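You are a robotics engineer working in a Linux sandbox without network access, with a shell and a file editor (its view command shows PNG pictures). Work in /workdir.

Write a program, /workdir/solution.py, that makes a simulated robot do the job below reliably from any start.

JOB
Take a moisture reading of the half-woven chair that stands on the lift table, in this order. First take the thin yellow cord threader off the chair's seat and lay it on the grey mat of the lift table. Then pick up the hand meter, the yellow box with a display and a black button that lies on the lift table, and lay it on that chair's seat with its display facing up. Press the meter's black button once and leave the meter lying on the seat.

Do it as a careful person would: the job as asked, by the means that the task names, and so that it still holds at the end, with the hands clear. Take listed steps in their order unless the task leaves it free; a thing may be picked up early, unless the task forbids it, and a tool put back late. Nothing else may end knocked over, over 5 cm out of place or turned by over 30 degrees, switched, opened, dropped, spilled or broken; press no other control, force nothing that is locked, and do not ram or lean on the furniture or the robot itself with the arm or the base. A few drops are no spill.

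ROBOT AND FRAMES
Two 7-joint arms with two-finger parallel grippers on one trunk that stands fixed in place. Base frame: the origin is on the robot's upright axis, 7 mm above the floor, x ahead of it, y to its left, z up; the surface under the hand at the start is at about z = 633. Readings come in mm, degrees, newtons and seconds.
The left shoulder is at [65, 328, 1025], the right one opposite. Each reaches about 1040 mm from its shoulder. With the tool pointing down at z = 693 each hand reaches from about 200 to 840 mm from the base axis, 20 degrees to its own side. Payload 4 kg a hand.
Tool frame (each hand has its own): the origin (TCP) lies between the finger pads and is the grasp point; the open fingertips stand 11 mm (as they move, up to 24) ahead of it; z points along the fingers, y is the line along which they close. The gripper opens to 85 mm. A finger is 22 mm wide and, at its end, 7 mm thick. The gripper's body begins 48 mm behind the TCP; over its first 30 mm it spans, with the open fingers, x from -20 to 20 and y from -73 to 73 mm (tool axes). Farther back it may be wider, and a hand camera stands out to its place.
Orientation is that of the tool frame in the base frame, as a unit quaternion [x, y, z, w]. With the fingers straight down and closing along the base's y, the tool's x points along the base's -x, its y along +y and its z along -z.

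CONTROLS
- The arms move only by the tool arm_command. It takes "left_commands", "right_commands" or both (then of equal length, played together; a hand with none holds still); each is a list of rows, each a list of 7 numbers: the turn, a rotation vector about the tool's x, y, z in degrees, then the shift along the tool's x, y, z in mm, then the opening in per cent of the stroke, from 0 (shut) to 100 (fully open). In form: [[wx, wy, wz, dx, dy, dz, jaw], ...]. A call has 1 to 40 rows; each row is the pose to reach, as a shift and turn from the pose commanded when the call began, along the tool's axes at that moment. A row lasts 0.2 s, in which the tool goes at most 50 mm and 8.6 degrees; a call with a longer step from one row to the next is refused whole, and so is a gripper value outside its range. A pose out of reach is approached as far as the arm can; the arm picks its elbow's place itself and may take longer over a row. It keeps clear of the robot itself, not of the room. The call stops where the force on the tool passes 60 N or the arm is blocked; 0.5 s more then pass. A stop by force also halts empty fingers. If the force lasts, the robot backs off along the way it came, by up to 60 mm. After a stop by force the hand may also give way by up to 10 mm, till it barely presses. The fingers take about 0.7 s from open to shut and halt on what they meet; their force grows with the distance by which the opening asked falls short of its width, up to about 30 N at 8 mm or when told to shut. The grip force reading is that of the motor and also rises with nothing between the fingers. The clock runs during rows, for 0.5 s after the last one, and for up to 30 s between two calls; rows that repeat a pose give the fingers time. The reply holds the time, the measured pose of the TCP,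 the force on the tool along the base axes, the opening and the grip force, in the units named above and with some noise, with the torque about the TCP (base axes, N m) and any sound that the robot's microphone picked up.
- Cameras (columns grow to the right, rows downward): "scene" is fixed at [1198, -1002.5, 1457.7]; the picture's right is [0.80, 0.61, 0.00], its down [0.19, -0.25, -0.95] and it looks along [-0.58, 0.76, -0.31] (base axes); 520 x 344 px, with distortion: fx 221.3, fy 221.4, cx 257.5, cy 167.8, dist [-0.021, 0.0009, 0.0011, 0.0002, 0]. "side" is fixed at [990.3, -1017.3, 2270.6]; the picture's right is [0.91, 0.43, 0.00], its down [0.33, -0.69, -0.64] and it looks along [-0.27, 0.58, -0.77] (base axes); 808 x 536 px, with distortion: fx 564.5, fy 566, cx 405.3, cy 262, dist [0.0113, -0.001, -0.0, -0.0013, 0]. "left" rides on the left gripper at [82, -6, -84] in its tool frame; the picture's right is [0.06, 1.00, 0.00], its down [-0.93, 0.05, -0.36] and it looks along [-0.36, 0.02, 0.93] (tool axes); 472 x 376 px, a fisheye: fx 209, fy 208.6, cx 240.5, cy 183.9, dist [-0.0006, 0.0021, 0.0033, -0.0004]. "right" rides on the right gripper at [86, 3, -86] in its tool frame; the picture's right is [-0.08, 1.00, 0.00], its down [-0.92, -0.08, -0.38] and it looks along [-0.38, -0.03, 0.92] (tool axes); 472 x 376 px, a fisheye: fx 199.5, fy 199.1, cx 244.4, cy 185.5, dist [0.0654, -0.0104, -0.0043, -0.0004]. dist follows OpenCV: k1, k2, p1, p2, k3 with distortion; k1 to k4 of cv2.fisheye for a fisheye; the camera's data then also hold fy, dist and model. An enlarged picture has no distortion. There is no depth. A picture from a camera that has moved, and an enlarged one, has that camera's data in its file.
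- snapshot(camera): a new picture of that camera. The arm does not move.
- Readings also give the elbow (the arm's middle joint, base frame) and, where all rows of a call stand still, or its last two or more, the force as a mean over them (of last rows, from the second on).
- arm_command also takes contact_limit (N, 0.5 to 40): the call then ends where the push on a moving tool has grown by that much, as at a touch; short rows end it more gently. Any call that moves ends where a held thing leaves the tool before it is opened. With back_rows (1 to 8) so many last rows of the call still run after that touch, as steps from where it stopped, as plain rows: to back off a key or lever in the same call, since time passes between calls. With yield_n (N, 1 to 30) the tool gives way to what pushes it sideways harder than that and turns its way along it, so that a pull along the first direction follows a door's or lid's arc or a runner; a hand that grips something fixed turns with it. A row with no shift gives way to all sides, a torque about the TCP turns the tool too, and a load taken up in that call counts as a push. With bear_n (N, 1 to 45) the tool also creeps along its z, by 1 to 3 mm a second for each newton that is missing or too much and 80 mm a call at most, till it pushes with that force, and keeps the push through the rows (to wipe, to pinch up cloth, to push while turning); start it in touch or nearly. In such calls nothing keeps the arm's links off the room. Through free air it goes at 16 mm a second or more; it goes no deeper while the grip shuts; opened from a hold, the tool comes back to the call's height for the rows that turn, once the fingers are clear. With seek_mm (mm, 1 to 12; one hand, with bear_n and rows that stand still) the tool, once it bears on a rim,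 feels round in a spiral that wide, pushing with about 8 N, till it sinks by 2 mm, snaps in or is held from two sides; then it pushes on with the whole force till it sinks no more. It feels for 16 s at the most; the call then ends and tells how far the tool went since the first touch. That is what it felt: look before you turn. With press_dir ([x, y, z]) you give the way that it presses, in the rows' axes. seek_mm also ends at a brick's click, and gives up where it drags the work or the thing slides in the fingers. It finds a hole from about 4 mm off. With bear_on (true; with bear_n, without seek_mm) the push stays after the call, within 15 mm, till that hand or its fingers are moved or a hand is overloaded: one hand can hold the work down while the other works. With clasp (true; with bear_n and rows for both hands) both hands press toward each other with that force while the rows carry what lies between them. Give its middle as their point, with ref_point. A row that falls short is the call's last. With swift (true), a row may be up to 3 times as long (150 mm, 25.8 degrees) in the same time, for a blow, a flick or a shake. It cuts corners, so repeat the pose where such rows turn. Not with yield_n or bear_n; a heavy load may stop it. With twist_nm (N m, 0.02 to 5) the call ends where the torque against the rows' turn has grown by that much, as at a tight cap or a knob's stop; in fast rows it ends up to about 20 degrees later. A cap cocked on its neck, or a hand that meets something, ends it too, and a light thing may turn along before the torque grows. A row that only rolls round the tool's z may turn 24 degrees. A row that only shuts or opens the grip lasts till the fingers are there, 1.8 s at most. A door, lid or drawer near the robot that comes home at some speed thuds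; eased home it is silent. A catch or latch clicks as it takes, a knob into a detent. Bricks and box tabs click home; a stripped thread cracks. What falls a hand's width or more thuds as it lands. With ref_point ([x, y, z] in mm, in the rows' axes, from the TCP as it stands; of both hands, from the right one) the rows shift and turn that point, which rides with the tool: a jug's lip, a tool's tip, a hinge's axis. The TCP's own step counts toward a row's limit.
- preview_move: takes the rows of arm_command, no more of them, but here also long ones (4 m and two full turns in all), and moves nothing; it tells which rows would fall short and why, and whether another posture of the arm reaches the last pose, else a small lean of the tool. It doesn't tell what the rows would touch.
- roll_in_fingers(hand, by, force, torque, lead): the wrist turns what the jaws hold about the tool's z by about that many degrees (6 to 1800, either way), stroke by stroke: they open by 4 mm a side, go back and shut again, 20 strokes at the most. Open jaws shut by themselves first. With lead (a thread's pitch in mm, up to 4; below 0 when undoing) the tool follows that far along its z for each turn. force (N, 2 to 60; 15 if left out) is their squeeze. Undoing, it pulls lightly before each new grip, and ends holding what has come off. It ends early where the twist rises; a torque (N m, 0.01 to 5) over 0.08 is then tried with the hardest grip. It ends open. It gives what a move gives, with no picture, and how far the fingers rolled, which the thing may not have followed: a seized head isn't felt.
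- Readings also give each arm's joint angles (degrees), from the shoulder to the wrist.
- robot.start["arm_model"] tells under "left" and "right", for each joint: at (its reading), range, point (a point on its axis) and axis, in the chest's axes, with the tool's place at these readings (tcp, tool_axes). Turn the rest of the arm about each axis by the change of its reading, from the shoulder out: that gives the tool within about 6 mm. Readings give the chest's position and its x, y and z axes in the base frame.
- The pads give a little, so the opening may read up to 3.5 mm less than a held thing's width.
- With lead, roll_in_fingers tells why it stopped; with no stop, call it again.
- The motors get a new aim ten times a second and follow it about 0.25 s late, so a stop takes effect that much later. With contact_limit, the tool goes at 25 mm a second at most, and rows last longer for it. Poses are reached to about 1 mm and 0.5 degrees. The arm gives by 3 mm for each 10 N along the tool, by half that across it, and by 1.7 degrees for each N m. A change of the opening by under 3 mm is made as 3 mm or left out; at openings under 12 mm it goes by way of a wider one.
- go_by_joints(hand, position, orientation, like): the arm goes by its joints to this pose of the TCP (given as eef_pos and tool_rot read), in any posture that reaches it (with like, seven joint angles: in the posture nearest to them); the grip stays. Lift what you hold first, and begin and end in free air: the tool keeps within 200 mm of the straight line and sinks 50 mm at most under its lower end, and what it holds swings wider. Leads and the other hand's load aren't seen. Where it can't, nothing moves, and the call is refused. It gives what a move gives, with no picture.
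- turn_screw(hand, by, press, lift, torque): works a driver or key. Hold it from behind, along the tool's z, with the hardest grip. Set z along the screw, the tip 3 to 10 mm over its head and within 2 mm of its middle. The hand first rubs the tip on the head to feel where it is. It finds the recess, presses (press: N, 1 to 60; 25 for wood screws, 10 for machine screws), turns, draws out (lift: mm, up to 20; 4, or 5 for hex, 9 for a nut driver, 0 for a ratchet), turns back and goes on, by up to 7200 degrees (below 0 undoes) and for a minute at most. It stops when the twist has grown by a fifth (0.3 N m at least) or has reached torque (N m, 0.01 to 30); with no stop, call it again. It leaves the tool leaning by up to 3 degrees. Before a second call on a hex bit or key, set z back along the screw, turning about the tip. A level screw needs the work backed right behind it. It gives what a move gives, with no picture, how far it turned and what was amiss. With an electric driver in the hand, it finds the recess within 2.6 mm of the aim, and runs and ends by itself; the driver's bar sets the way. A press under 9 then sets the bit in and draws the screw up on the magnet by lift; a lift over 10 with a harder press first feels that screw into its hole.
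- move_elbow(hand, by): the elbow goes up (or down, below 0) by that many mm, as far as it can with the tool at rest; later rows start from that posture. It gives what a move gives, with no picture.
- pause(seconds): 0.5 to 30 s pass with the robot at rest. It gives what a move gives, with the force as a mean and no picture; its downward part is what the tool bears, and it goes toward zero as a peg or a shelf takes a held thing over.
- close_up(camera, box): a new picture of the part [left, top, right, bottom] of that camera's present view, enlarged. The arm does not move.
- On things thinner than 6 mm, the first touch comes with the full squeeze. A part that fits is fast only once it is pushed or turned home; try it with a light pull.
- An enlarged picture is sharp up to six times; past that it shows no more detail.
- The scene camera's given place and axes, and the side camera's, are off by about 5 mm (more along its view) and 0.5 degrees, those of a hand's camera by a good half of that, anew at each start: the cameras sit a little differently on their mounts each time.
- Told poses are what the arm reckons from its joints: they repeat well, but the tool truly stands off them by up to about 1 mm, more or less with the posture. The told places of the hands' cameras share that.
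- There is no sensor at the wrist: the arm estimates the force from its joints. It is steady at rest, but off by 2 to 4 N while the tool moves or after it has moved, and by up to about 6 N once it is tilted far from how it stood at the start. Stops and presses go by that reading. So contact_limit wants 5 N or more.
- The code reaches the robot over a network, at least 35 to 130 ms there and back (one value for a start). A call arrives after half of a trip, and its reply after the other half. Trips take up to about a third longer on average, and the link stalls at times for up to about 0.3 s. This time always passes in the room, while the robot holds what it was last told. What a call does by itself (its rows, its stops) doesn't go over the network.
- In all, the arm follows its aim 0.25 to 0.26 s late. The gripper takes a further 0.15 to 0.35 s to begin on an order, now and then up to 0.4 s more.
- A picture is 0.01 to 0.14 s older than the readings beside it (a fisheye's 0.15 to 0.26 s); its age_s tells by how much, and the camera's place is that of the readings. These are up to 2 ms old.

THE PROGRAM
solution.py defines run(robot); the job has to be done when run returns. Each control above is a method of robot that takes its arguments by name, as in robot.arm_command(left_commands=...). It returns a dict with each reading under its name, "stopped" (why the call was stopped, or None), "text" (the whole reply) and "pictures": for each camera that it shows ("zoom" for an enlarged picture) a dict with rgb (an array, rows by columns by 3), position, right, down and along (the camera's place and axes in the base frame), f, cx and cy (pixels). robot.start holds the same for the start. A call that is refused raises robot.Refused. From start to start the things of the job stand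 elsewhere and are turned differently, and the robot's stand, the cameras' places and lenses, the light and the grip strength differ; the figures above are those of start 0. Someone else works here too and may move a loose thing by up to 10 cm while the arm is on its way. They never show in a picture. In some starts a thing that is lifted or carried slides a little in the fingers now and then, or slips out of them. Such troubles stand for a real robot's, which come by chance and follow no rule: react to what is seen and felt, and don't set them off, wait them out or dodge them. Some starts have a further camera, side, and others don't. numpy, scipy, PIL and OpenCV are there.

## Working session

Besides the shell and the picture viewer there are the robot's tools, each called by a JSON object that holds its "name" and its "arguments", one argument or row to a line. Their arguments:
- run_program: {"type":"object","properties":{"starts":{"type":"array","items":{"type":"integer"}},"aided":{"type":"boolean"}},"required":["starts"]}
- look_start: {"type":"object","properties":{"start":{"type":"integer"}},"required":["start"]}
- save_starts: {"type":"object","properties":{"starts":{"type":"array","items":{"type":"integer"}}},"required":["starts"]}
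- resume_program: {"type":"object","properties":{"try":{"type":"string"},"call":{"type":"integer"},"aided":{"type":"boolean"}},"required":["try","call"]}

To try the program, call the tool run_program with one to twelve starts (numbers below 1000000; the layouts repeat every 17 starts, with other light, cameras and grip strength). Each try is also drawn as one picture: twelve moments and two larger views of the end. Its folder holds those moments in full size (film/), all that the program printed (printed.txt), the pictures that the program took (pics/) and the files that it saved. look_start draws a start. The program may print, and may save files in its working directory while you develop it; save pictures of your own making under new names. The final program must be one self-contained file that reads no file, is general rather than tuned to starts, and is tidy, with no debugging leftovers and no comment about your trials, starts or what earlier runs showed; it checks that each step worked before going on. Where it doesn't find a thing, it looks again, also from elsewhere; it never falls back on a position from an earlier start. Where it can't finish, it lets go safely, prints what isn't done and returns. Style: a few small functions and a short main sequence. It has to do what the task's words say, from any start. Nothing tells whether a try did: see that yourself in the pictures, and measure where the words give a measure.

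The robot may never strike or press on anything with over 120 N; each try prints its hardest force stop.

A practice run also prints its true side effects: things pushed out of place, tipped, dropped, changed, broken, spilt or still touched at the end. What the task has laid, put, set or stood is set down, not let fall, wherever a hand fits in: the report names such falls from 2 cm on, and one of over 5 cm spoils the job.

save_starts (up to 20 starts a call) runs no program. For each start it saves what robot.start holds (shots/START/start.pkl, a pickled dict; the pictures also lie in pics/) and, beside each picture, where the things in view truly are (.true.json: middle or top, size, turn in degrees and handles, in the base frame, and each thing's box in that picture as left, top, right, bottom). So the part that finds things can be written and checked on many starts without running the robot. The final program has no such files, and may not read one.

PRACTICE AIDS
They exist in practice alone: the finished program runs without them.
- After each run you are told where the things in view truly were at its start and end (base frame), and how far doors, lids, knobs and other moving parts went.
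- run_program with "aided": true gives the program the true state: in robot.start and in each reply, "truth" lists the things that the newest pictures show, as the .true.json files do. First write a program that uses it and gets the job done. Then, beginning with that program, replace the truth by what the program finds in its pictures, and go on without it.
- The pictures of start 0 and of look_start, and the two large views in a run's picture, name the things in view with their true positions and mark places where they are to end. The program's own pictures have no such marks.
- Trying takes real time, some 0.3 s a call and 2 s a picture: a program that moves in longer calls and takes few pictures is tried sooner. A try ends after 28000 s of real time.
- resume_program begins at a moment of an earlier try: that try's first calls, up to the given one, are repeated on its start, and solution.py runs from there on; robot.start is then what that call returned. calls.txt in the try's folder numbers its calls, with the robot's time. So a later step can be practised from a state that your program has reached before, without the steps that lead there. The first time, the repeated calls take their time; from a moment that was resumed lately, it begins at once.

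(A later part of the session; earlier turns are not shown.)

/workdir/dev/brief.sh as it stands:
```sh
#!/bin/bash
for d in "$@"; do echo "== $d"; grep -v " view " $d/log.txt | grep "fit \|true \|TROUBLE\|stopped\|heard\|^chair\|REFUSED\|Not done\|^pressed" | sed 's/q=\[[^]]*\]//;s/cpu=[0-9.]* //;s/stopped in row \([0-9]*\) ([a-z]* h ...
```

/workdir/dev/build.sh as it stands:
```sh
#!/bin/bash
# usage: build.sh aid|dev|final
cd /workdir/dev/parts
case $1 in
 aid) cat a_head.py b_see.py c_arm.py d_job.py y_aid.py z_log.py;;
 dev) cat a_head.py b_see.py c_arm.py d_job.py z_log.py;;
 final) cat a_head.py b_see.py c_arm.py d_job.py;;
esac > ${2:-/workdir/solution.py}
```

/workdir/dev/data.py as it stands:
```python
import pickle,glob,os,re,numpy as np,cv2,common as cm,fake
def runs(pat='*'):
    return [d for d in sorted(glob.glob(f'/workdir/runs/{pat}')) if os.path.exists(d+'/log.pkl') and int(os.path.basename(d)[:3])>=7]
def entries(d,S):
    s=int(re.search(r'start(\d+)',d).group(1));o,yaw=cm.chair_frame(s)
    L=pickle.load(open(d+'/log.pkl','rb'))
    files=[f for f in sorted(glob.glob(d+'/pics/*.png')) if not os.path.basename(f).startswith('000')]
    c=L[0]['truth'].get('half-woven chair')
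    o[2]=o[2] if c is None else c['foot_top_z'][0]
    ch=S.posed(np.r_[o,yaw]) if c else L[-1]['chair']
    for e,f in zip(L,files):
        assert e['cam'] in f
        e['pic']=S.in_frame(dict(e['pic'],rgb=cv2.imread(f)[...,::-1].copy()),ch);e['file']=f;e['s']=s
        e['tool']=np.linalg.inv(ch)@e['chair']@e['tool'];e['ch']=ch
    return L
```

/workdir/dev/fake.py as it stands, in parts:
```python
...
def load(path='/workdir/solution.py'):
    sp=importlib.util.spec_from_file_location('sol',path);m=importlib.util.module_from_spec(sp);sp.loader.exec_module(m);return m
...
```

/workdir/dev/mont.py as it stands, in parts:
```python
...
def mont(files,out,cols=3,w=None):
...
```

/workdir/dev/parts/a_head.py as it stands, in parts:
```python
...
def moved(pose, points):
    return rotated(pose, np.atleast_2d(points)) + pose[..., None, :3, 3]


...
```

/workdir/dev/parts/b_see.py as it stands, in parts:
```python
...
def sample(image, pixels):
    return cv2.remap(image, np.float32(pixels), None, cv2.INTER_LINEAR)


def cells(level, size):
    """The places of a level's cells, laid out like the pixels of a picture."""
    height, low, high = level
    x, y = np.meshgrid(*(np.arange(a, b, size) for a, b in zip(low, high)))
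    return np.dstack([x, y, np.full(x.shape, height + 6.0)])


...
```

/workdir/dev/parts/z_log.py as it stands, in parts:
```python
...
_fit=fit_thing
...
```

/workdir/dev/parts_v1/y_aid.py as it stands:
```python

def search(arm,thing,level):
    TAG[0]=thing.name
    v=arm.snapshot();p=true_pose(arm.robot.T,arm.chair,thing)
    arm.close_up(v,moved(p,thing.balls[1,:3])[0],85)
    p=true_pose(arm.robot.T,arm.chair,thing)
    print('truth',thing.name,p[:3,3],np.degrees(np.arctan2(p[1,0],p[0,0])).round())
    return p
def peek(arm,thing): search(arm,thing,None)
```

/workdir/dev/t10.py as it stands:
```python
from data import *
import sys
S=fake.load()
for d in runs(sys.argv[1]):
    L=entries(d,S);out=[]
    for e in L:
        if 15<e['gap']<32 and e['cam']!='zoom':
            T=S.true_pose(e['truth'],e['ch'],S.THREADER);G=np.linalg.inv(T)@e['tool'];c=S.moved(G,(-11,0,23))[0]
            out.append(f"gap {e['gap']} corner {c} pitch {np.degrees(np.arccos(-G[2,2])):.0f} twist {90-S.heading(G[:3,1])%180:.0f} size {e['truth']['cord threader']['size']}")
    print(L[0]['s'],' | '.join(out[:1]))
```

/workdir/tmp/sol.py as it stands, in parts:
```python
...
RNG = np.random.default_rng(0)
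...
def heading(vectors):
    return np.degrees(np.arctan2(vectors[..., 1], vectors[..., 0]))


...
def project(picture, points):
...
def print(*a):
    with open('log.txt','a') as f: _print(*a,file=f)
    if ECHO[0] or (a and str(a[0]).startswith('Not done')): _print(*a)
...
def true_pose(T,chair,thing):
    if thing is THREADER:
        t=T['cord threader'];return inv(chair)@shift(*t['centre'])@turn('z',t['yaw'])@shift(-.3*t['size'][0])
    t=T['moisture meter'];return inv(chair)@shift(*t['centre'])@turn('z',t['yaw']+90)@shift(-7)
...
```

```bash
cd /workdir/dev && cat parts/d_job.py parts/z_log.py
```

```text
# ---------------------------------------------------------------- looking

def inspect(arm, thing, guess, view):
    """Fits the thing in an enlarged picture; gives its pose and whether it plainly is there."""
    picture = arm.close_up(view, moved(guess, thing.balls[1, :3])[0], 85)
    row = np.r_[guess[:3, 3], heading(guess[:3, 0]), 1]
    row, plain = fit_thing(picture, thing, RNG.normal(row, [5, 5, 0, 7, 0.03], (400, 5)))
    return posed(row[:4]), plain[0] > 0.4 and plain[-1] > 0.45


def confirm(arm, thing, guess):
    pose, there = inspect(arm, thing, guess, arm.snapshot())
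    if not there or norm(moved(pose - guess, thing.balls[:, :3]), axis=1).max() > 18:
        raise Trouble(f'the {thing.name} is no longer where it was')
    return pose


def views(arm):
    """The hand camera's present view, then those from the lookouts, the nearest level first."""
    yield arm.snapshot()
    for lookout in sorted(LOOKOUTS, key=lambda lookout: abs(lookout[2] - arm.tool()[2, 3])):
        with suppress(Trouble):
            yield look_at(arm, lookout)


def search(arm, thing):
    arm.jaws(thing.width + 28)
    for view in views(arm):
        for level in (SEAT, TABLE):
            pool = guesses(view, thing, level)
            if len(pool):
                pose, there = inspect(arm, thing, posed(fit_thing(view, thing, pool)[0][:4]), view)
                if there:
                    return pose
    raise Trouble(f'the {thing.name} is not to be seen')


def survey_mat(arm):
    return clutter_map(arm.close_up(look_at(arm, LOOKOUTS[1]), (280, 0, 0), 240))


# ---------------------------------------------------------------- handling

def grip_poses(yaw, pitch, tips):
    """Tool poses in a thing's frame, with the fingertips' lowest edge at the height given."""
    angle = np.radians(pitch)
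    lowest = 11 * np.abs(np.sin(angle)) + 5 * np.cos(angle)
    return shift(z=tips + lowest) @ turn('z', yaw) @ turn('y', 180 + pitch) @ shift(z=-18)


def prods(place):
    """Tool poses that put the edge of the shut fingertips on a place, and their costs."""
    yaw, pitch = grid(range(0, 360, 15), (10, 20, 30)).T
    return shift(*place) @ turn('z', yaw) @ turn('y', 180 + pitch) @ shift(11, 0, -24), pitch / 20


def pick(arm, thing, pose, grips, costs):
    """Takes the thing with the handiest grip, looking at it again up to the last moment."""
    if pose[2, 3] < SEAT[0] / 2:
        fingertips = grid((-8, 0, 8), np.multiply((-1, 1), arm.opening / 2 + 6), [18])
        costs = costs + 10 * survey_mat(arm)(moved(pose @ grips, fingertips)).mean(1)
    with visit(arm, pose @ grips, costs) as index:
        pose = confirm(arm, thing, pose)
        arm.line(HOVER @ pose @ grips[index])
        pose = confirm(arm, thing, pose)
        if arm.sink(pose @ grips[index]):
            if (arm.tool() - pose @ grips[index])[2, 3] > 16:
                raise Trouble(f'the fingers met something beside the {thing.name}')
            arm.line(shift(z=1) @ arm.tool())
            arm.jaws(0)  # squares the thing up, so that narrower jaws get farther down
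            arm.jaws(arm.read('finger_gap') + 8)
            arm.sink(shift(z=-10) @ arm.tool())
        arm.jaws(0)
        arm.grip = inv(pose) @ arm.tool()
    if not arm.holds():
        raise Trouble(f'the {thing.name} is not in the fingers')
    twist = 90 - heading(arm.grip[:3, 1]) % 180
    held, _ = inspect(arm, thing, arm.tool() @ inv(arm.grip) @ turn('z', -0.7 * twist), arm.snapshot())
    arm.grip = inv(held) @ arm.tool()
    arm.load = np.c_[moved(inv(arm.grip), thing.balls[:, :3]), thing.balls[:, 3]]


def lay(arm, places, costs):
    """Sets what the hand holds down on the handiest place; gives that place."""
    level = turn('x', -np.degrees(np.arctan(arm.grip[2, 1] / arm.grip[1, 1])))
    tools = places @ level @ arm.grip
    with visit(arm, tools, costs) as index:
        arm.line(HOVER @ tools[index])
        if not arm.sink(shift(z=-15) @ tools[index]):
            raise Trouble('the hand felt no support under its load')
        arm.jaws(arm.read('finger_gap') + 16)
    return places[index]


# ---------------------------------------------------------------- the job

def take_bearings(robot):
    """Finds the chair and picks the arm nearer to the work."""
    chair = posed(find_chair(robot.start['pictures'].values())[0])
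    return Arm(robot, 'left' if moved(chair, (200, 50, 0))[0, 1] > 0 else 'right', chair)


def measure_chair(arm):
    """Places the chair more exactly: by closer looks, and its height by a touch."""
    pictures = [arm.robot.start['pictures'][arm.side], look_at(arm, LOOKOUTS[1]), look_at(arm, LOOKOUTS[0])]
    arm.chair = posed(refit_chair(pictures, np.r_[arm.chair[:3, 3], heading(arm.chair[:3, 0])]))
    arm.jaws(0)
    tools, costs = prods(WOVEN_BAND)
    with visit(arm, tools, costs) as index:
        arm.line(HOVER @ tools[index])
        if not arm.sink(shift(z=-20) @ tools[index]):
            raise Trouble('the seat is not where it was seen')
        arm.chair = arm.chair @ shift(z=(arm.tool() - tools[index])[2, 3])


def take_threader(arm):
    pose = search(arm, THREADER)
    end, pitch, askew, lean = grid((0, 180), range(-10, 51, 10), range(-30, 31, 15), (0, 12, 17)).T
    facing = turn('z', heading(pose[:3, 0]))
    grips = inv(facing) @ turn('x', lean) @ facing @ shift(-3) @ grip_poses(end + askew, pitch, -10)
    slope = 11 if pose[2, 3] > SEAT[0] else 0
    pick(arm, THREADER, pose, grips, (askew / 20) ** 2 + ((lean - slope) / 7) ** 2 + (pitch / 25) ** 2)


def free_places(arm):
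    """For each heading, the places on the mat that leave the threader most room."""
    clutter = survey_mat(arm)
    places = shift(*cells(MAT_FRONT, 5).reshape(-1, 3).T)[:, None] @ turn('z', np.arange(0, 360, 10))
    outline = np.vstack([grid((-20, 0, 20), (-11, 11), [0]), grid((-5, 10), (-22, 22), [0]),
                         grid(range(0, 86, 4), [0], [0])])
    costs = 3 * np.array([clutter(moved(row, outline)).sum(1) for row in places])
    costs += np.maximum(0, 15 - depth_inside(MAT_FRONT, moved(places, THREADER.balls[:2, :3])).min(-1)) / 3
    best = np.argsort(costs, 0)[:30:3], np.arange(36)
    return places[best].reshape(-1, 4, 4), costs[best].ravel()


def move_threader(arm):
    if not arm.holds():
        take_threader(arm)
    place = lay(arm, *free_places(arm))
    pose, there = inspect(arm, THREADER, place, arm.snapshot())
    if not there:
        pose = search(arm, THREADER)
    if pose[2, 3] > SEAT[0] or depth_inside(MAT_FRONT, pose[:3, 3]) < 0:
        raise Trouble('the cord threader has not come to lie on the mat')


def seat_places():
    yaw = grid((0, 180), range(-20, 21, 10)).sum(1)
    return shift(*WOVEN_BAND) @ shift(z=METER.height / 2) @ turn('z', yaw), 3 * np.abs(np.sin(np.radians(yaw)))


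def take_meter(arm):
    pose = search(arm, METER)
    end, pitch, along = grid((0, 180), range(-30, 41, 10), (-25, 0, 25)).T
    grips = shift(along) @ grip_poses(end, pitch, -8)
    places, costs = seat_places()
    strain = postures(arm, approach((places @ grips[:, None]).reshape(-1, 4, 4)), 8)[1]
    costs = (strain.reshape(len(grips), -1) + costs).min(1)
    pick(arm, METER, pose, grips, costs + (pitch / 35) ** 2 + np.abs(along) / 10)


def move_meter(arm):
    if not arm.holds():
        take_meter(arm)
    place = lay(arm, *seat_places())
    if norm((search(arm, METER) - place)[:3, 3]) > 30:
        raise Trouble('the meter has not come to lie on the woven part of the seat')


def press_button(arm):
    pose = search(arm, METER)
    with visit(arm, *prods(moved(pose, BUTTON)[0])) as index:
        pose = confirm(arm, METER, pose)
        before = display(arm.picture, pose)
        tool = prods(moved(pose, BUTTON)[0])[0][index]
        arm.jaws(0)
        arm.line(HOVER @ tool)
        arm.line(shift(z=6) @ tool)
        for force in (14, 22, 32, 42):
            arm.command(np.zeros((6, 6)), bear_n=force, press_dir=(-tool[2, :3]).tolist())
            clicked = 'click' in arm.reply['text']
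            print('pressed to', force, (arm.tool() - tool)[:3, 3], arm.read('force'))
            if clicked:
                break
    pose = search(arm, METER)
    likeness = cv2.matchTemplate(display(arm.picture, pose), before[8:-8, 8:-8], cv2.TM_CCOEFF_NORMED).max()
    print('pressed: click', clicked, 'likeness', likeness)


def persist(step, arm):
    for attempts_left in reversed(range(5)):
        try:
            return step(arm)
        except (Trouble, arm.robot.Refused) as trouble:
            print('TROUBLE', step.__name__, trouble)
            if not attempts_left:
                raise


def run(robot):
    arm = take_bearings(robot)
    for step in (measure_chair, move_threader, move_meter, press_button):
        persist(step, arm)

# ======== development wrapper ========
import time,pickle
np.set_printoptions(suppress=True,precision=1,linewidth=200)
_print=print
def print(*a):
    with open('log.txt','a') as f: _print(*a,file=f)
    if ECHO[0] or (a and str(a[0]).startswith('Not done')): _print(*a)
ECHO=[False]
class Logged:
    def __init__(s,r):
        s.r=r;s.start=r.start;s.Refused=r.Refused;s.n=0;s.T={t['name']:t for t in r.start.get('truth',[])};s.arm=None;s.t=time.process_time();s.log=[];s.old={}
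    def __getattr__(s,name):
        f=getattr(s.r,name)
        def call(**kw):
            cpu=time.process_time()-s.t
            try: out=f(**kw)
            except s.r.Refused as e:
                print('REFUSED',name,e);raise
            s.n+=1;s.t=time.process_time()
            s.T.update({t['name']:t for t in out.get('truth',[])})
            a=s.arm
            if a is not None:
                if 'clock' in out:
                    old,a.reply=a.reply,out
                    extra=[l for l in out['text'].split('\n') if not l.startswith(('clock','left','right','chest'))]
                    print(f"{s.n} t={out['clock']} cpu={cpu:.1f} {name[:5]} p={a.tool()[:3,3]} z={(a.tool()[:3,2]*100).round()} gap={a.read('finger_gap')} F={a.read('force')} q={a.read('joint angles').round().astype(int)}",(np.abs(a.read('joint angles')-kw['like']).max().round() if 'like' in kw else ''),' | '.join(extra)[:200])
                    for th in (THREADER,METER)*(name=='arm_command'):
                        try: P=true_pose(s.T,np.eye(4),th)
                        except KeyError: continue
                        H=inv(a.chair@a.tool())@P;o=s.old.get(th.name)
                        if o is None or (norm(P[:3,3]-o[0][:3,3])>7 and norm(H[:3,3]-o[1][:3,3])>3):
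                            if o is not None: print('   true',th.name,(inv(a.chair)@P)[:3,3],'in hand',H[:3,3])
                        s.old[th.name]=(P,H)
                    a.reply=old
                else:
                    for c,p in out['pictures'].items():
                        s.log.append(dict(n=s.n,cam=c,pic={k:v for k,v in p.items() if k!='rgb'},truth=dict(s.T),tool=a.tool(),chair=a.chair,gap=float(a.read('finger_gap')),tag=TAG[0]))
                        pickle.dump(s.log,open('log.pkl','wb'))
            return out
        return call
TAG=['survey']
_init=Arm.__init__
def _i(self,robot,*a):
    _init(self,robot,*a);robot.arm=self
Arm.__init__=_i
def true_pose(T,chair,thing):
    if thing is THREADER:
        t=T['cord threader'];return inv(chair)@shift(*t['centre'])@turn('z',t['yaw'])@shift(-.3*t['size'][0])
    t=T['moisture meter'];return inv(chair)@shift(*t['centre'])@turn('z',t['yaw']+90)@shift(-7)
_fit=fit_thing
def fit_thing(picture,thing,pool):
    row,plain=_fit(picture,thing,pool);L=LOG[0];err=''
    if L is None: return row,plain
    try: T=true_pose(L.T,L.arm.chair,thing);err=np.r_[row[:3]-T[:3,3],(row[3]-heading(T[:3,0])+180)%360-180]
    except KeyError: pass
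    print('   fit',thing.name,'zoom' if 'dist' not in picture else 'view',row[:4],'%.2f'%row[4],(plain*100).round().astype(int),'err',err)
    if L.log: L.log[-1].update(fit=row,tag=thing.name,plain=plain);pickle.dump(L.log,open('log.pkl','wb'))
    return row,plain
LOG=[None]
_run=run
def run(robot):
    L=LOG[0]=Logged(robot)
    try: _run(L)
    except Exception as e:
        import traceback;print(traceback.format_exc());_print('CRASH',repr(e))
    finally:
        c=L.T.get('half-woven chair')
        if L.arm: print('chair',L.arm.chair[:3,3],np.degrees(np.arctan2(L.arm.chair[1,0],L.arm.chair[0,0])).round(1),c and (c['centre'][:2],c['foot_top_z'][0],c['yaw']))
```

```bash
cd /workdir/dev && ./brief.sh ../runs/011_start16 ../runs/011_start26; python3 t10.py '011*'; grep -h "pressed" ../runs/011*/log.txt; grep -H "TROUBLE\|REFUSED" ../runs/011*/log.txt | cut -c1-200
```

```text
== ../runs/011_start16
14 t=28.6 arm_c p=[104.8 -7.8 470. ] z=[-15. 9. -98.] gap=0.0 F=[ 1. -0.3 1.3] touch
 fit thr [ 4.5 133.1 446. -169.7] 0.90 [-2 84] err [101.9 16.6 -2.7 179.3]
 fit thr [-93.6 114.9 446. 10.6] 0.93 [78 76] err [ 3.9 -1.7 -2.7 -0.4]
 fit thr [-95.4 115.4 446. 10.4] 0.92 [74 74] err [ 2.1 -1.2 -2.7 -0.6]
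 fit thr [-96.8 114.1 446. 10.6] 0.91 [78 71] err [ 0.7 -2.4 -2.7 -0.4]
31 t=44.9 arm_c p=[-88. 105.5 468.5] z=[-60. 43. -67.] gap=50.5 F=[-2.2 1.7 0.1] touch
35 t=49.9 arm_c p=[-88.1 105.7 467.4] z=[-61. 43. -67.] gap=29.2 F=[-2.2 2.1 -0.6] touch
 fit thr [-70.8 96.8 506.5 -20.6] 0.90 [85 61] err [-1.1 -0.5 -3.3 -0.6]
 true thr [243.2 -75. 33.7] in hand [-4.4 0.2 26.9]
50 t=78.5 arm_c p=[245.4 -59.3 29. ] z=[-12. -71. -70.] gap=21.5 F=[1.5 0.2 3.1] touch
 fit thr [244.6 -75.3 6. 79.6] 0.94 [88 71] err [ 2.1 0.3 -1.7 -0.4]
 fit meter [199.2 -10.9 13. 62.6] 1.09 [41 -2 12] err [-171.9 -141.3 0.3 150.6]
 fit meter [373.4 133.6 13. -88.6] 0.98 [81 82 76] err [ 2.3 3.2 0.3 -0.6]
 fit meter [373. 134.1 13. -88.6] 1.00 [81 67 74] err [ 1.9 3.8 0.3 -0.6]
 fit meter [372.4 134.8 13. -88.6] 1.00 [80 72 66] err [ 1.3 4.5 0.3 -0.6]
77 t=110.5 arm_c p=[371.9 140.9 58.6] z=[ 1. -34. -94.] gap=19.5 F=[ 1.2 -0.8 1.6] stopped in row 3 (right hand): the held thing left the tool; the commanded pose is now 
78 t=111.6 arm_c p=[372.3 155.6 112.8] z=[ 1. -34. -94.] gap=0.0 F=[-0.8 -0.4 -0.1] heard: click
TROUBLE move_meter the meter is not in the fingers
 fit meter [373.9 133.4 13. -89.8] 1.00 [82 60 78] err [ 1.9 2.4 0.3 -0.8]
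 fit meter [374.4 134.6 13. -89.8] 1.00 [82 67 72] err [ 2.4 3.6 0.3 -0.8]
 fit meter [373.7 135.1 13. -89.7] 1.00 [80 71 67] err [ 1.7 4.1 0.3 -0.7]
 fit meter [375.8 147.3 95.3 -89.7] 1.00 [77 68 67] err [ 2.5 4.3 0.6 -0.7]
 true meter [105.9 -8.9 473.7] in hand [ 3. -0.6 25.6]
103 t=145.1 arm_c p=[116.1 -9. 475.2] z=[-35. 0. -94.] gap=50.0 F=[ 1.1 0.6 -0.9] touch
 fit meter [108.2 -11.1 453. 179.2] 0.99 [80 67 75] err [ 3.1 -1.4 1.3 -0.7]
 fit meter [108.2 -11.2 453. 179. ] 0.99 [81 65 74] err [ 3.1 -1.6 1.3 -1. ]
 fit meter [107.4 -11.7 453. 179.3] 0.99 [81 61 77] err [ 2.2 -2. 1.3 -0.7]
118 t=159.0 arm_c p=[115.9 -11.6 496.6] z=[-33. 10. -94.] gap=0.0 F=[-1.7 0.7 13.6] heard: click
pressed to 14 [ 0.1 -0.4 -5.7] [-1.7 0.7 13.6]
 fit meter [107.8 -11.6 453. 179.1] 1.00 [81 65 75] err [ 2.7 -2. 1.3 -0.9]
pressed: click True likeness 0.93694437
chair [ 682.8 -215.5 634.3] -132.0 ([683.0, -214.0], 634.0, -132.0)
== ../runs/011_start26
10 t=22.9 arm_c p=[107.9 -11.6 465.2] z=[-34. -0. -94.] gap=0.0 F=[-1.2 -0.8 1.9] touch
 fit thr [-98.9 120.3 446. 10. ] 1.07 [50 78] err [ 0.7 5.1 -1.9 -1.3]
 fit thr [-89.9 117. 446. 11.1] 1.01 [31 82] err [ 9.8 1.9 -1.9 -0.3]
TROUBLE move_threader the thr is no longer where it was
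 fit thr [-92.2 116.5 446. 10.8] 1.01 [36 80] err [ 7.5 1.4 -1.9 -0.6]
 fit thr [-21.5 310.2 6. 11.1] 1.07 [38 51] err [ 78.2 195.1 -441.9 -0.2]
 fit thr [-96.9 117.1 446. 10.3] 1.02 [44 82] err [ 2.8 2. -1.9 -1. ]
 fit thr [-94.9 115.9 446. 11. ] 0.99 [54 78] err [ 4.8 0.7 -1.9 -0.3]
 fit thr [-92.5 116.9 446. 10.8] 1.03 [54 77] err [ 7.2 1.8 -1.9 -0.5]
39 t=53.4 arm_c p=[-85.1 108.3 468.9] z=[-62. 43. -66.] gap=49.7 F=[-2. -1.1 2.4] touch
43 t=58.4 arm_c p=[-84.8 107.8 468.5] z=[-61. 43. -66.] gap=33.9 F=[-1.4 -0.6 4.2] touch
 fit thr [-76.7 99.2 506.2 -7.8] 0.95 [85 73] err [ 4.5 -0.4 -1.8 -0.1]
59 t=91.7 arm_c p=[260.1 -51.8 30.3] z=[-14. -66. -74.] gap=24.8 F=[-0.9 1.6 0.7] touch
 fit thr [260.3 -69.5 6. 88.1] 1.00 [86 77] err [ 1.8 3.4 -0.9 -0.2]
 fit meter [268.7 -62.9 13. 174.6] 0.96 [12 23 29] err [ -89.2 -183. 0.1 -83.7]
 fit meter [ 365.2 123.1 13. -101.5] 0.99 [84 77 77] err [7.2 3. 0.1 0.2]
 fit meter [ 360.7 125.2 13. -101.5] 1.02 [81 60 78] err [2.8 5.1 0.1 0.1]
 fit meter [ 360.9 126.3 13. -101.6] 1.04 [81 57 68] err [3. 6.2 0.1 0.1]
 fit meter [ 369. 137.7 94.7 -101.9] 1.04 [76 48 64] err [ 3.3 6.8 -0.2 -0.2]
92 t=135.7 arm_c p=[116.7 -10.8 469.9] z=[-34. -1. -94.] gap=50.0 F=[-2. -1. 0.7] touch
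 fit meter [ 108.5 -11.8 453. -179.7] 1.02 [80 59 79] err [ 4.6 0.7 1.1 -0. ]
 fit meter [ 109.1 -11.7 453. -179.6] 1.01 [78 69 75] err [5.1 0.8 1.1 0.1]
 fit meter [ 108.4 -12.7 453. -180.5] 1.01 [77 65 76] err [ 4.5 -0.2 1.1 -0.8]
107 t=150.4 arm_c p=[116.7 -11.7 496.7] z=[-33. 9. -94.] gap=0.0 F=[ 0. -1.1 12.5] heard: click
pressed to 14 [-0.2 0.6 -5.6] [ 0. -1.1 12.5]
 fit meter [ 108. -13.2 453. -180.8] 1.01 [77 66 77] err [ 5.5 -0.7 1.1 -1.2]
pressed: click True likeness 0.906951
chair [ 676.5 -202.5 642.1] -131.3 ([677.0, -200.0], 642.0, -131.0)
15 gap 23.9 corner [ 8.2  1.5 -2.4] pitch 39 twist 7 size [105.0, 22.0, 14.0]
16 gap 21.5 corner [ 6.   2.  -4.8] pitch 48 twist 0 size [101.0, 22.0, 15.0]
20 gap 25.6 corner [2.3 1.6 0.4] pitch 57 twist 12 size [109.0, 23.0, 14.0]
26 gap 25.5 corner [14.8  1.5 -2. ] pitch 48 twist 13 size [105.0, 22.0, 14.0]
4 gap 21.9 corner [ 5.1  1.7 -5.9] pitch 48 twist -1 size [102.0, 22.0, 15.0]
9 gap 24.5 corner [10.2  1.5 -0.3] pitch 57 twist 7 size [105.0, 22.0, 14.0]
pressed to 14 [-0.7 -0.5 -5.9] [ 0.1 -1.1 14.7]
pressed: click True likeness 0.9469999
pressed to 14 [ 0.1 -0.4 -5.7] [-1.7  0.7 13.6]
pressed: click True likeness 0.93694437
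pressed to 14 [ 0.2  0.2 -5.7] [-0.4  3.   9.7]
pressed: click True likeness 0.94461745
pressed to 14 [-0.2  0.6 -5.6] [ 0.  -1.1 12.5]
pressed: click True likeness 0.906951
pressed to 14 [ 0.5  0.5 -6.1] [-2.2 -1.3 13.4]
pressed: click True likeness 0.92446303
pressed to 14 [-0.9 -0.9 -4.3] [ 0.6 -0.1 12.7]
pressed to 22 [-0.6 -0.9 -6.2] [-0.2 -0.9 22. ]
pressed: click True likeness 0.93663627
../runs/011_start16/log.txt:TROUBLE move_meter the meter is not in the fingers
../runs/011_start26/log.txt:TROUBLE move_threader the cord threader is no longer where it was
```

```bash
cd /workdir/runs/011_start16 && ls . pics | head -80; sed -n '/^74 /,/^82 /p' log.txt | cut -c1-330; grep -h "heard" ../0*/log.txt | cut -c1-40,150-260 | head -50; cat /workdir/dev/mont.py
```

```text
.:
calls.txt
film
film.png
log.pkl
log.txt
pics
printed.txt
solution.py

pics:
000_left.json
000_left.png
000_right.json
000_right.png
000_scene.json
000_scene.png
000_side.json
000_side.png
005_right.json
005_right.png
010_right.json
010_right.png
023_right.json
023_right.png
024_zoom.json
024_zoom.png
027_right.json
027_right.png
028_zoom.json
028_zoom.png
033_right.json
033_right.png
034_zoom.json
034_zoom.png
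036_right.json
036_right.png
037_zoom.json
037_zoom.png
048_right.json
048_right.png
049_zoom.json
049_zoom.png
054_right.json
054_right.png
055_zoom.json
055_zoom.png
067_right.json
067_right.png
068_zoom.json
068_zoom.png
071_right.json
071_right.png
072_zoom.json
072_zoom.png
077_right.json
077_right.png
078_zoom.json
078_zoom.png
080_right.json
080_right.png
081_zoom.json
081_zoom.png
086_right.json
086_right.png
087_zoom.json
087_zoom.png
090_right.json
090_right.png
091_zoom.json
091_zoom.png
098_right.json
098_right.png
099_zoom.json
099_zoom.png
104_right.json
104_right.png
105_zoom.json
105_zoom.png
107_right.json
77 t=105.3 cpu=0.0 arm_c p=[ 97.4 -13.5 in row 16 (right hand): the force on the tool changed by as much as was asked; the commanded pose now lies on t
77 t=103.8 cpu=0.0 arm_c p=[118.5 -10.9 row 16 (right hand): the force on the tool changed by as much as was asked; the commanded pose now lies on the 
77 t=113.5 cpu=0.0 arm_c p=[ 98.5 -11.4 row 16 (left hand): the force on the tool changed by as much as was asked; the commanded pose now lies on the r
77 t=101.7 cpu=0.0 arm_c p=[115.  -10.7 row 16 (right hand): the force on the tool changed by as much as was asked; the commanded pose now lies on the 
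77 t=102.8 cpu=0.0 arm_c p=[ 97.9 -11.5 in row 15 (right hand): the force on the tool changed by as much as was asked; the commanded pose now lies on t
93 t=139.5 cpu=0.0 arm_c p=[ 95.7 -11.9 
92 t=131.3 cpu=0.0 arm_c p=[ 95.  -10.2 
89 t=127.4 cpu=0.0 arm_c p=[117.9 -11.6 
86 t=114.1 cpu=0.0 arm_c p=[ 94.5 -10.6 
90 t=131.4 cpu=0.0 arm_c p=[ 99.  -11.3 
93 t=129.1 cpu=0.0 arm_c p=[ 99.3 -11.9 
78 t=111.6 cpu=0.0 arm_c p=[372.3 155.6 
118 t=159.0 cpu=0.0 arm_c p=[115.9 -11.6
92 t=132.3 cpu=0.0 arm_c p=[104.3 -10.  
107 t=150.4 cpu=0.0 arm_c p=[116.7 -11.7
89 t=121.2 cpu=0.0 arm_c p=[ 98.  -11.  
96 t=137.1 cpu=0.0 arm_c p=[116.  -11.9 
import sys,cv2,numpy as np,os
def mont(files,out,cols=3,w=None):
    ims=[cv2.imread(f) if isinstance(f,str) else f for f in files]
    if w: ims=[cv2.resize(i,(w,int(i.shape[0]*w/i.shape[1])),interpolation=cv2.INTER_AREA if w<i.shape[1] else cv2.INTER_CUBIC) for i in ims]
    H=max(i.shape[0] for i in ims);W=max(i.shape[1] for i in ims)
    rows=(len(ims)+cols-1)//cols
    M=np.zeros((rows*H,cols*W,3),np.uint8)
    for k,i in enumerate(ims):
        y,x=k//cols*H,k%cols*W
        M[y:y+i.shape[0],x:x+i.shape[1]]=i
        if isinstance(files[k],str): cv2.putText(M,os.path.basename(files[k])[:-4],(x+3,y+14),0,.45,(0,255,0),1)
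    cv2.imwrite(out,M)
if __name__=='__main__':
    mont(sys.argv[4:],sys.argv[1],int(sys.argv[2]),int(sys.argv[3]))
```

```bash
cd /workdir/runs/011_start16 && grep -a "^7[3-9] \|^8[0-2] " log.txt | cut -c1-380; ls pics/*zoom.png; cat printed.txt | head -30; sed -n 70,82p calls.txt | cut -c1-200; python3 /workdir/dev/mont.py /workdir/tmp/m.png 4 300 pics/087_zoom.png pics/091_zoom.png pics/099_zoom.png $(ls pics/*zoom.png | tail -5)
```

```text
75 t=107.0 cpu=0.1 arm_c p=[372.  141.8  30.2] z=[  1. -34. -94.] gap=78.5 F=[ 1.5 -0.9  1.2] q=[129 -82 129  57  47  80 147]  
76 t=109.0 cpu=0.0 arm_c p=[371.7 141.4  29.8] z=[  1. -34. -94.] gap=50.0 F=[1.8 0.7 1. ] q=[129 -82 129  57  47  80 147]  
77 t=110.5 cpu=0.0 arm_c p=[371.9 140.9  58.6] z=[  1. -34. -94.] gap=19.5 F=[ 1.2 -0.8  1.6] q=[129 -79 129  58  45  81 147]  stopped in row 3 (right hand): the held thing left the tool; the commanded pose is now the measured one
78 t=111.6 cpu=0.0 arm_c p=[372.3 155.6 112.8] z=[  1. -34. -94.] gap=0.0 F=[-0.8 -0.4 -0.1] q=[130 -76 126  54  44  88 148]  heard: click
79 t=113.5 cpu=0.0 arm_c p=[372.7 155.4 112.8] z=[  1. -34. -94.] gap=78.8 F=[ 0.6 -0.1 -0.5] q=[130 -76 126  54  44  88 148]  
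82 t=116.3 cpu=1.0 go_by p=[361.8 132.2 215.2] z=[  1. -32. -95.] gap=78.8 F=[-1.  -1.9  0.7] q=[128 -65 124  59  40  93 138] 4.0 
pics/024_zoom.png
pics/028_zoom.png
pics/034_zoom.png
pics/037_zoom.png
pics/049_zoom.png
pics/055_zoom.png
pics/068_zoom.png
pics/072_zoom.png
pics/078_zoom.png
pics/081_zoom.png
pics/087_zoom.png
pics/091_zoom.png
pics/099_zoom.png
pics/105_zoom.png
pics/108_zoom.png
pics/112_zoom.png
pics/119_zoom.png
pics/132_zoom.png
pics/134_zoom.png
pics/137_zoom.png
pics/148_zoom.png
70 101.4 s snapshot
71 101.5 s close_up
72 103.1 s arm_command
73 103.2 s snapshot
74 103.2 s close_up
75 107.0 s arm_command
76 109.0 s arm_command
77 110.5 s arm_command
78 111.6 s arm_command
79 113.5 s arm_command
80 113.6 s snapshot
81 114.0 s close_up
82 116.3 s go_by_joints
```

View /workdir/tmp/m.png

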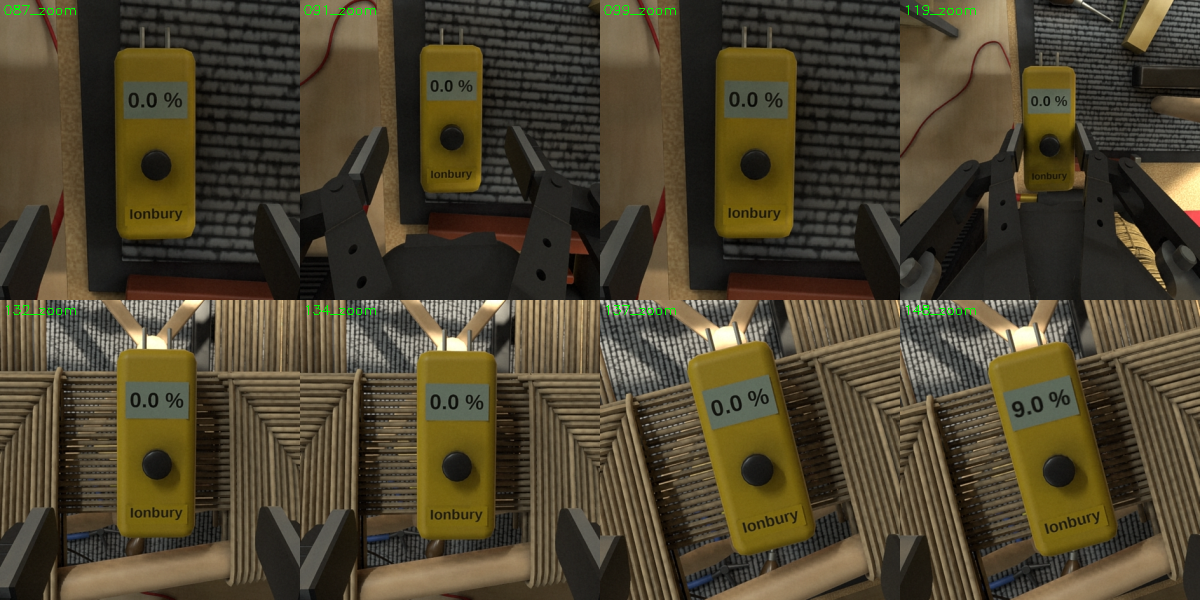

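```bash
cd /workdir/runs/011_start26 && python3 /workdir/dev/mont.py /workdir/tmp/m.png 4 300 $(ls pics/*zoom.png | head -8); cat /workdir/dev/t9.py /workdir/dev/data.py
```

```text
from data import *
import sys,time
S=fake.load('/workdir/tmp/sol.py')
def yawof(T):return np.degrees(np.arctan2(T[1,0],T[0,0]))
def spot(p,th,l):
    g=S.guesses(p,th,l)
    return S.fit_thing(p,th,g) if len(g) else (None,np.zeros(1))
R=[]
for d in runs(sys.argv[1]):
    L=entries(d,S)
    for k in range(3,len(L)-1):
        e=L[k]
        if e['cam']=='zoom' or L[k+1]['cam']!='zoom' or e['tag']=='survey':continue
        th=S.THREADER if 'thr' in e['tag'] else S.METER
        T=S.true_pose(L[k+1]['truth'],e['ch'],th);z=T[2,3]
        if 30<z<430 or z>470:continue
        c,q=spot(e['pic'],th,S.SEAT if z>200 else S.TABLE)
        if c is None: print(e['s'],k,'NONE');continue
        f,q2=S.fit_thing(L[k+1]['pic'],th,c[None])
        err=lambda r:np.r_[S.moved(np.linalg.inv(T),r[:3])[0,:2],(r[3]-yawof(T)+180)%360-180].round().astype(int)
        w=spot(e['pic'],th,S.TABLE if z>200 else S.SEAT)[1];w2=spot(e['pic'],S.METER if th is S.THREADER else S.THREADER,S.SEAT if z>200 else S.TABLE)[1]
        P=lambda a:(a*100).round().astype(int)
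        R.append((k,f"{k} s{e['s']} {e['tag'][:1]} {err(c)} {P(q)} | {err(f)} {P(q2)} {f[4]:.2f} | {P(w)} {P(w2)}"))
for k,l in sorted(R):print(re.sub(' +',' ',l))
import pickle,glob,os,re,numpy as np,cv2,common as cm,fake
def runs(pat='*'):
    return [d for d in sorted(glob.glob(f'/workdir/runs/{pat}')) if os.path.exists(d+'/log.pkl') and int(os.path.basename(d)[:3])>=7]
def entries(d,S):
    s=int(re.search(r'start(\d+)',d).group(1));o,yaw=cm.chair_frame(s)
    L=pickle.load(open(d+'/log.pkl','rb'))
    files=[f for f in sorted(glob.glob(d+'/pics/*.png')) if not os.path.basename(f).startswith('000')]
    c=L[0]['truth'].get('half-woven chair')
    o[2]=o[2] if c is None else c['foot_top_z'][0]
    ch=S.posed(np.r_[o,yaw]) if c else L[-1]['chair']
    for e,f in zip(L,files):
        assert e['cam'] in f
        e['pic']=S.in_frame(dict(e['pic'],rgb=cv2.imread(f)[...,::-1].copy()),ch);e['file']=f;e['s']=s
        e['tool']=np.linalg.inv(ch)@e['chair']@e['tool'];e['ch']=ch
    return L
```

View /workdir/tmp/m.png

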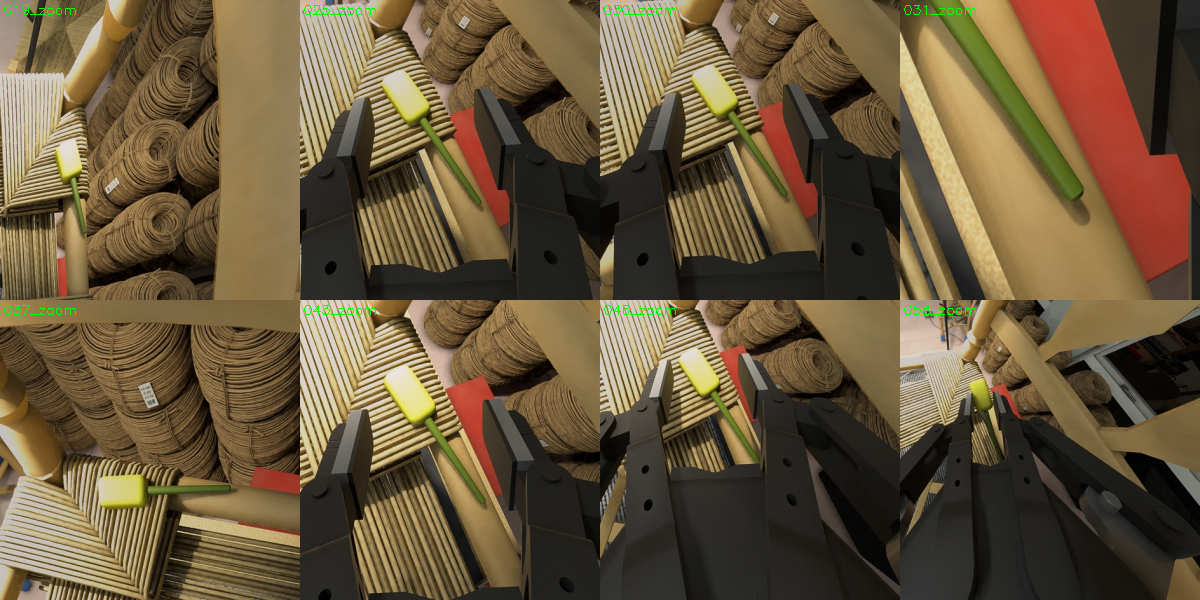

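```bash
cd /workdir/dev && ./build.sh dev /workdir/tmp/sol.py && cat > t11.py <<'E'
from data import *
import sys
S=fake.load('/workdir/tmp/sol.py')
def ym(k,glare_w=0.5):
    def yellow_map(picture, place):
        def square(mm):
            pixels = int(mm * picture['f'] / np.linalg.norm(picture['pose'][:3, 3] - place))
            return np.ones((pixels | 1, pixels | 1))
        rgb = cv2.GaussianBlur(np.float32(picture['rgb']), (0, 0), 0.7)
        lime = (np.log(rgb + 15)-k*np.log(270-rgb)) @ np.float32([-1.4, 2.4, -1])
        lime -= np.median(lime)
        share = lime / np.maximum(0.4, cv2.dilate(lime, square(26)))
        glare = cv2.morphologyEx(rgb[..., 1], cv2.MORPH_OPEN, square(8)) > 215
        return np.clip(4 * share - 1.2, np.float32(glare_w) * glare, 1)
    return yellow_map
if __name__=='__main__':
    items=[]
    for d in runs('*'):
        for k,e in enumerate(entries(d,S)):
            if e['cam']=='zoom' and 'fit' in e and 'thr' in e['tag'] and 'cord threader' in e['truth']:
                T=S.true_pose(e['truth'],e['ch'],S.THREADER)
                if not 430<T[2,3]<470: continue
                px=S.project(e['pic'],T[:3,3]);h,w=e['pic']['rgb'].shape[:2]
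                if not(10<px[0]<w-10 and 10<px[1]<h-10):continue
                c=e['pic']['rgb'][int(px[1])-2:int(px[1])+3,int(px[0])-2:int(px[0])+3].mean((0,1))
                if c[1]>200: items.append((d[-12:],k,c.round(),e['pic'],T));print(d[-12:],k,c.round())
    pickle.dump(items,open('/workdir/tmp/bright.pkl','wb'))
E
python3 t11.py
```

```text
/009_start14 3 [254. 255. 145.]
/009_start14 5 [255. 255. 138.]
/009_start14 7 [254. 255. 126.]
s/009_start7 3 [230. 239. 153.]
s/009_start7 6 [228. 236. 144.]
s/009_start7 8 [236. 244. 143.]
s/009_start7 10 [235. 238. 121.]
/010_start10 5 [251. 255. 167.]
/010_start10 7 [240. 247. 142.]
/010_start10 9 [234. 241. 143.]
/010_start11 3 [254. 254. 198.]
/010_start11 5 [254. 254. 174.]
/010_start11 7 [255. 255. 169.]
/010_start12 3 [255. 255. 153.]
/010_start12 5 [255. 254. 164.]
/010_start12 7 [255. 255. 165.]
/010_start13 3 [254. 254. 121.]
/010_start13 5 [238. 239. 111.]
/010_start13 7 [218. 218. 100.]
s/010_start8 3 [254. 254. 124.]
s/010_start8 5 [253. 249. 133.]
s/010_start8 7 [252. 245. 129.]
s/010_start9 3 [218. 225. 155.]
s/010_start9 5 [218. 226. 157.]
s/010_start9 7 [204. 210. 136.]
s/010_start9 9 [224. 233. 166.]
s/010_start9 11 [192. 201. 141.]
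s/010_start9 13 [216. 224. 151.]
/011_start15 3 [213. 221. 153.]
/011_start15 5 [232. 241. 152.]
/011_start15 7 [224. 234. 130.]
/011_start16 3 [254. 252. 146.]
/011_start16 5 [255. 248. 124.]
/011_start16 7 [255. 255. 146.]
/011_start16 9 [255. 254. 130.]
/011_start20 3 [220. 217. 114.]
/011_start20 5 [214. 212. 115.]
/011_start20 7 [230. 228. 112.]
/011_start26 3 [227. 221. 193.]
/011_start26 5 [214. 208. 172.]
/011_start26 7 [210. 204. 157.]
/011_start26 10 [213. 207. 130.]
/011_start26 12 [234. 228. 182.]
/011_start26 14 [227. 220. 164.]
s/011_start4 3 [250. 250. 206.]
s/011_start4 5 [255. 255. 196.]
s/011_start4 7 [240. 241. 165.]
s/011_start9 3 [217. 224. 153.]
s/011_start9 5 [217. 227. 159.]
s/011_start9 7 [205. 211. 139.]
```

```bash
cd /workdir/dev && cat > t12.py <<'E'
from t11 import *
import mont
items=pickle.load(open('/workdir/tmp/bright.pkl','rb'))
sel=[i for i in items if (i[0],i[1]) in {('/011_start26',3),('/011_start26',5),('/011_start26',10),('/011_start26',14),('s/011_start4',3),('s/011_start4',5),('/010_start11',3),('s/010_start9',9)}]
rows=[[],[],[],[]]
for n,k,c,p,T in sel:
    pl=S.moved(T,S.cells((-6,(-40,-35),(95,35)),0.5).transpose(1,0,2));px=S.project(p,pl)
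    rows[0].append(S.sample(p['rgb'],px)[...,::-1])
    for r,kk in zip(rows[1:],(0,.25,.5)):
        r.append(np.uint8(np.dstack([S.sample(ym(kk)(p,T[:3,3]),px)*255]*3)))
    print(n,k,[tuple(rows[0][-1][y-2:y+3,68:73].mean((0,1))[::-1].astype(int).tolist()) for y in (15,50,65,80,95,110,180)])
mont.mont(sum(rows[:3],[]),'/workdir/tmp/m.png',8)
E
python3 t12.py
```

```text
/010_start11 3 [(225, 208, 170), (254, 254, 234), (254, 254, 214), (254, 254, 196), (239, 241, 109), (107, 117, 56), (120, 137, 69)]
s/010_start9 9 [(184, 180, 151), (224, 234, 205), (223, 233, 178), (223, 232, 165), (224, 232, 154), (222, 227, 142), (108, 111, 68)]
/011_start26 3 [(195, 182, 154), (226, 220, 215), (227, 220, 209), (226, 220, 193), (227, 220, 175), (224, 219, 100), (85, 94, 36)]
/011_start26 5 [(174, 160, 133), (214, 208, 202), (214, 208, 188), (213, 207, 170), (214, 207, 150), (214, 208, 135), (102, 120, 36)]
/011_start26 10 [(196, 185, 159), (213, 207, 163), (212, 206, 144), (213, 206, 129), (213, 207, 115), (163, 162, 38), (95, 110, 43)]
/011_start26 14 [(152, 134, 101), (225, 219, 208), (226, 219, 189), (226, 220, 163), (226, 220, 145), (226, 219, 129), (108, 127, 36)]
s/011_start4 3 [(176, 163, 133), (249, 249, 238), (249, 250, 222), (249, 250, 204), (249, 249, 189), (156, 158, 61), (156, 151, 92)]
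s/011_start4 5 [(203, 188, 150), (254, 254, 245), (254, 254, 212), (254, 254, 195), (253, 254, 178), (254, 254, 145), (116, 135, 61)]
```

View /workdir/tmp/m.png

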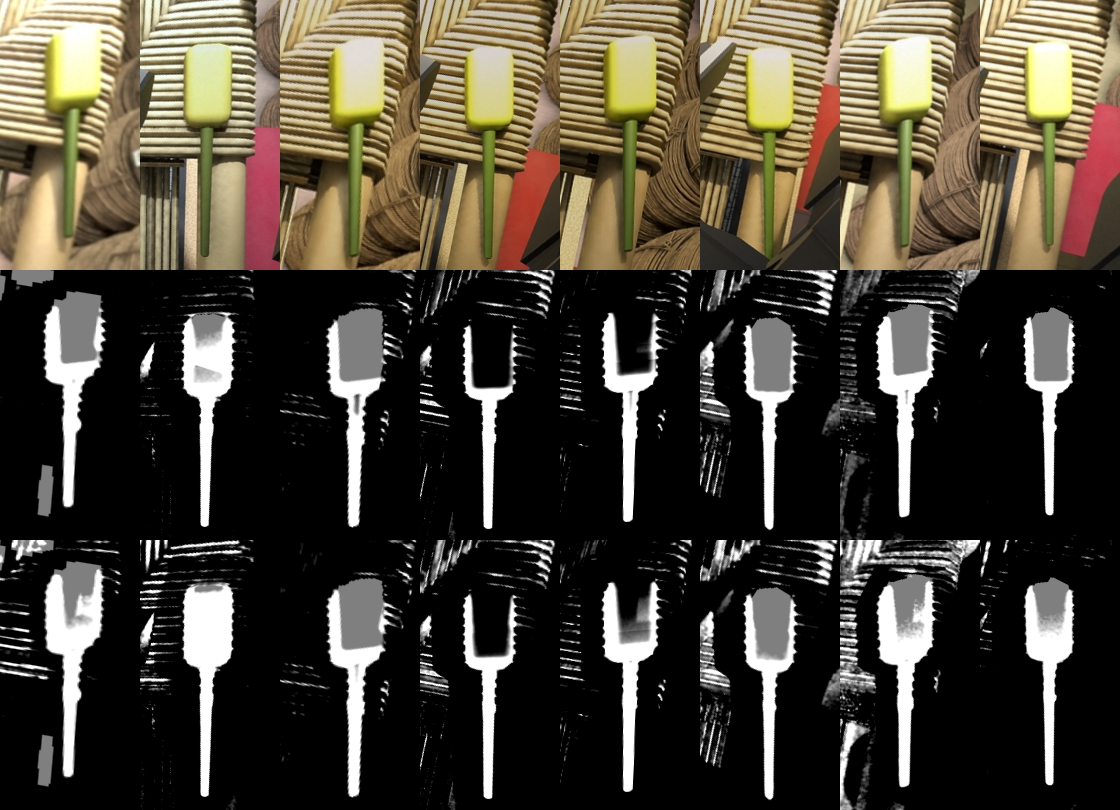

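```bash
cd /workdir/dev && cat > t13.py <<'E'
from data import *
import sys
S=fake.load('/workdir/tmp/sol.py')
def ym(rel,floor,w):
    def yellow_map(picture, place):
        def square(mm):
            pixels = int(mm * picture['f'] / np.linalg.norm(picture['pose'][:3, 3] - place))
            return np.ones((pixels | 1, pixels | 1))
        rgb = cv2.GaussianBlur(np.float32(picture['rgb']), (0, 0), 0.7)
        lime = (np.log(rgb + 15)) @ np.float32([-1.4, 2.4, -1])
        lime -= np.median(lime)
        share = lime / np.maximum(0.4, cv2.dilate(lime, square(26)))
        glare = cv2.morphologyEx(rgb[..., 1], cv2.MORPH_OPEN, square(8)) > max(floor,rel*rgb[...,1].max())
        return np.clip(4 * share - 1.2, np.float32(w) * glare, 1)
    return yellow_map
V={'old':ym(0,215,.5),'a':ym(.85,170,.5),'b':ym(.9,170,.7),'c':ym(.93,170,.9)}
R={}
for d in runs('0[01][019]*'):
    for k,e in enumerate(entries(d,S)):
        if e['cam']=='zoom' and 'fit' in e:
            th=S.THREADER if 'thr' in e['tag'] else S.METER
            try:T=S.true_pose(e['truth'],e['ch'],th)
            except KeyError: continue
            if np.linalg.norm(np.array(e['fit'][:2])-T[:2,3])>30: continue
            row=np.r_[T[:3,3],S.heading(T[:3,0]),1]
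            for v in V:
                S.yellow_map=V[v]
                r,pl=S._fit(e['pic'],th,S.RNG.normal(row,[5,5,0,7,.03],(100,5)))
                R.setdefault((th.name,v),[]).append(np.r_[S.moved(np.linalg.inv(T),r[:3])[0,:2],r[3]-row[3],pl[0]*100,pl[-1]*100,pl[1]*100])
for k,a in R.items():
    a=np.array(a);print(k,len(a),'std',a[:,:3].std(0),'max',abs(a[:,:3]).max(0),'min',a[:,3:].min(0),'p5',np.percentile(a[:,3:],5,0))
E
time python3 t13.py
```

```text
('cord threader', 'old') 75 std [3.4 2.  0.6] max [11.1  6.8  2.1] min [29.9 24.3 24.3] p5 [53.2 56.2 56.2]
('cord threader', 'a') 75 std [3.1 2.  0.6] max [11.4  6.7  2. ] min [50.9 25.2 25.2] p5 [55.1 56.7 56.7]
('cord threader', 'b') 75 std [3.3 2.  0.6] max [11.   6.7  1.8] min [59.6 25.  25. ] p5 [63.6 56.4 56.4]
('cord threader', 'c') 75 std [3.3 2.  0.6] max [11.   6.7  1.9] min [66.5 24.9 24.9] p5 [68.4 55.8 55.8]
('meter', 'old') 140 std [3.6 2.4 0.4] max [13.6  6.4  1.3] min [41.5 36.2  0.1] p5 [56.9 40.8 18.3]
('meter', 'a') 140 std [3.7 2.4 0.5] max [13.6  6.5  1.4] min [41.5 34.   0.1] p5 [57.3 41.1 19.3]
('meter', 'b') 140 std [3.7 2.4 0.4] max [13.5  6.5  1.4] min [41.4 35.5  0. ] p5 [57.1 41.2 19.5]
('meter', 'c') 140 std [3.6 2.4 0.4] max [13.8  6.3  1.4] min [41.4 37.6  0.3] p5 [57.  41.1 18.4]
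real	1m27.377s
user	1m25.757s
sys	0m1.791s
```

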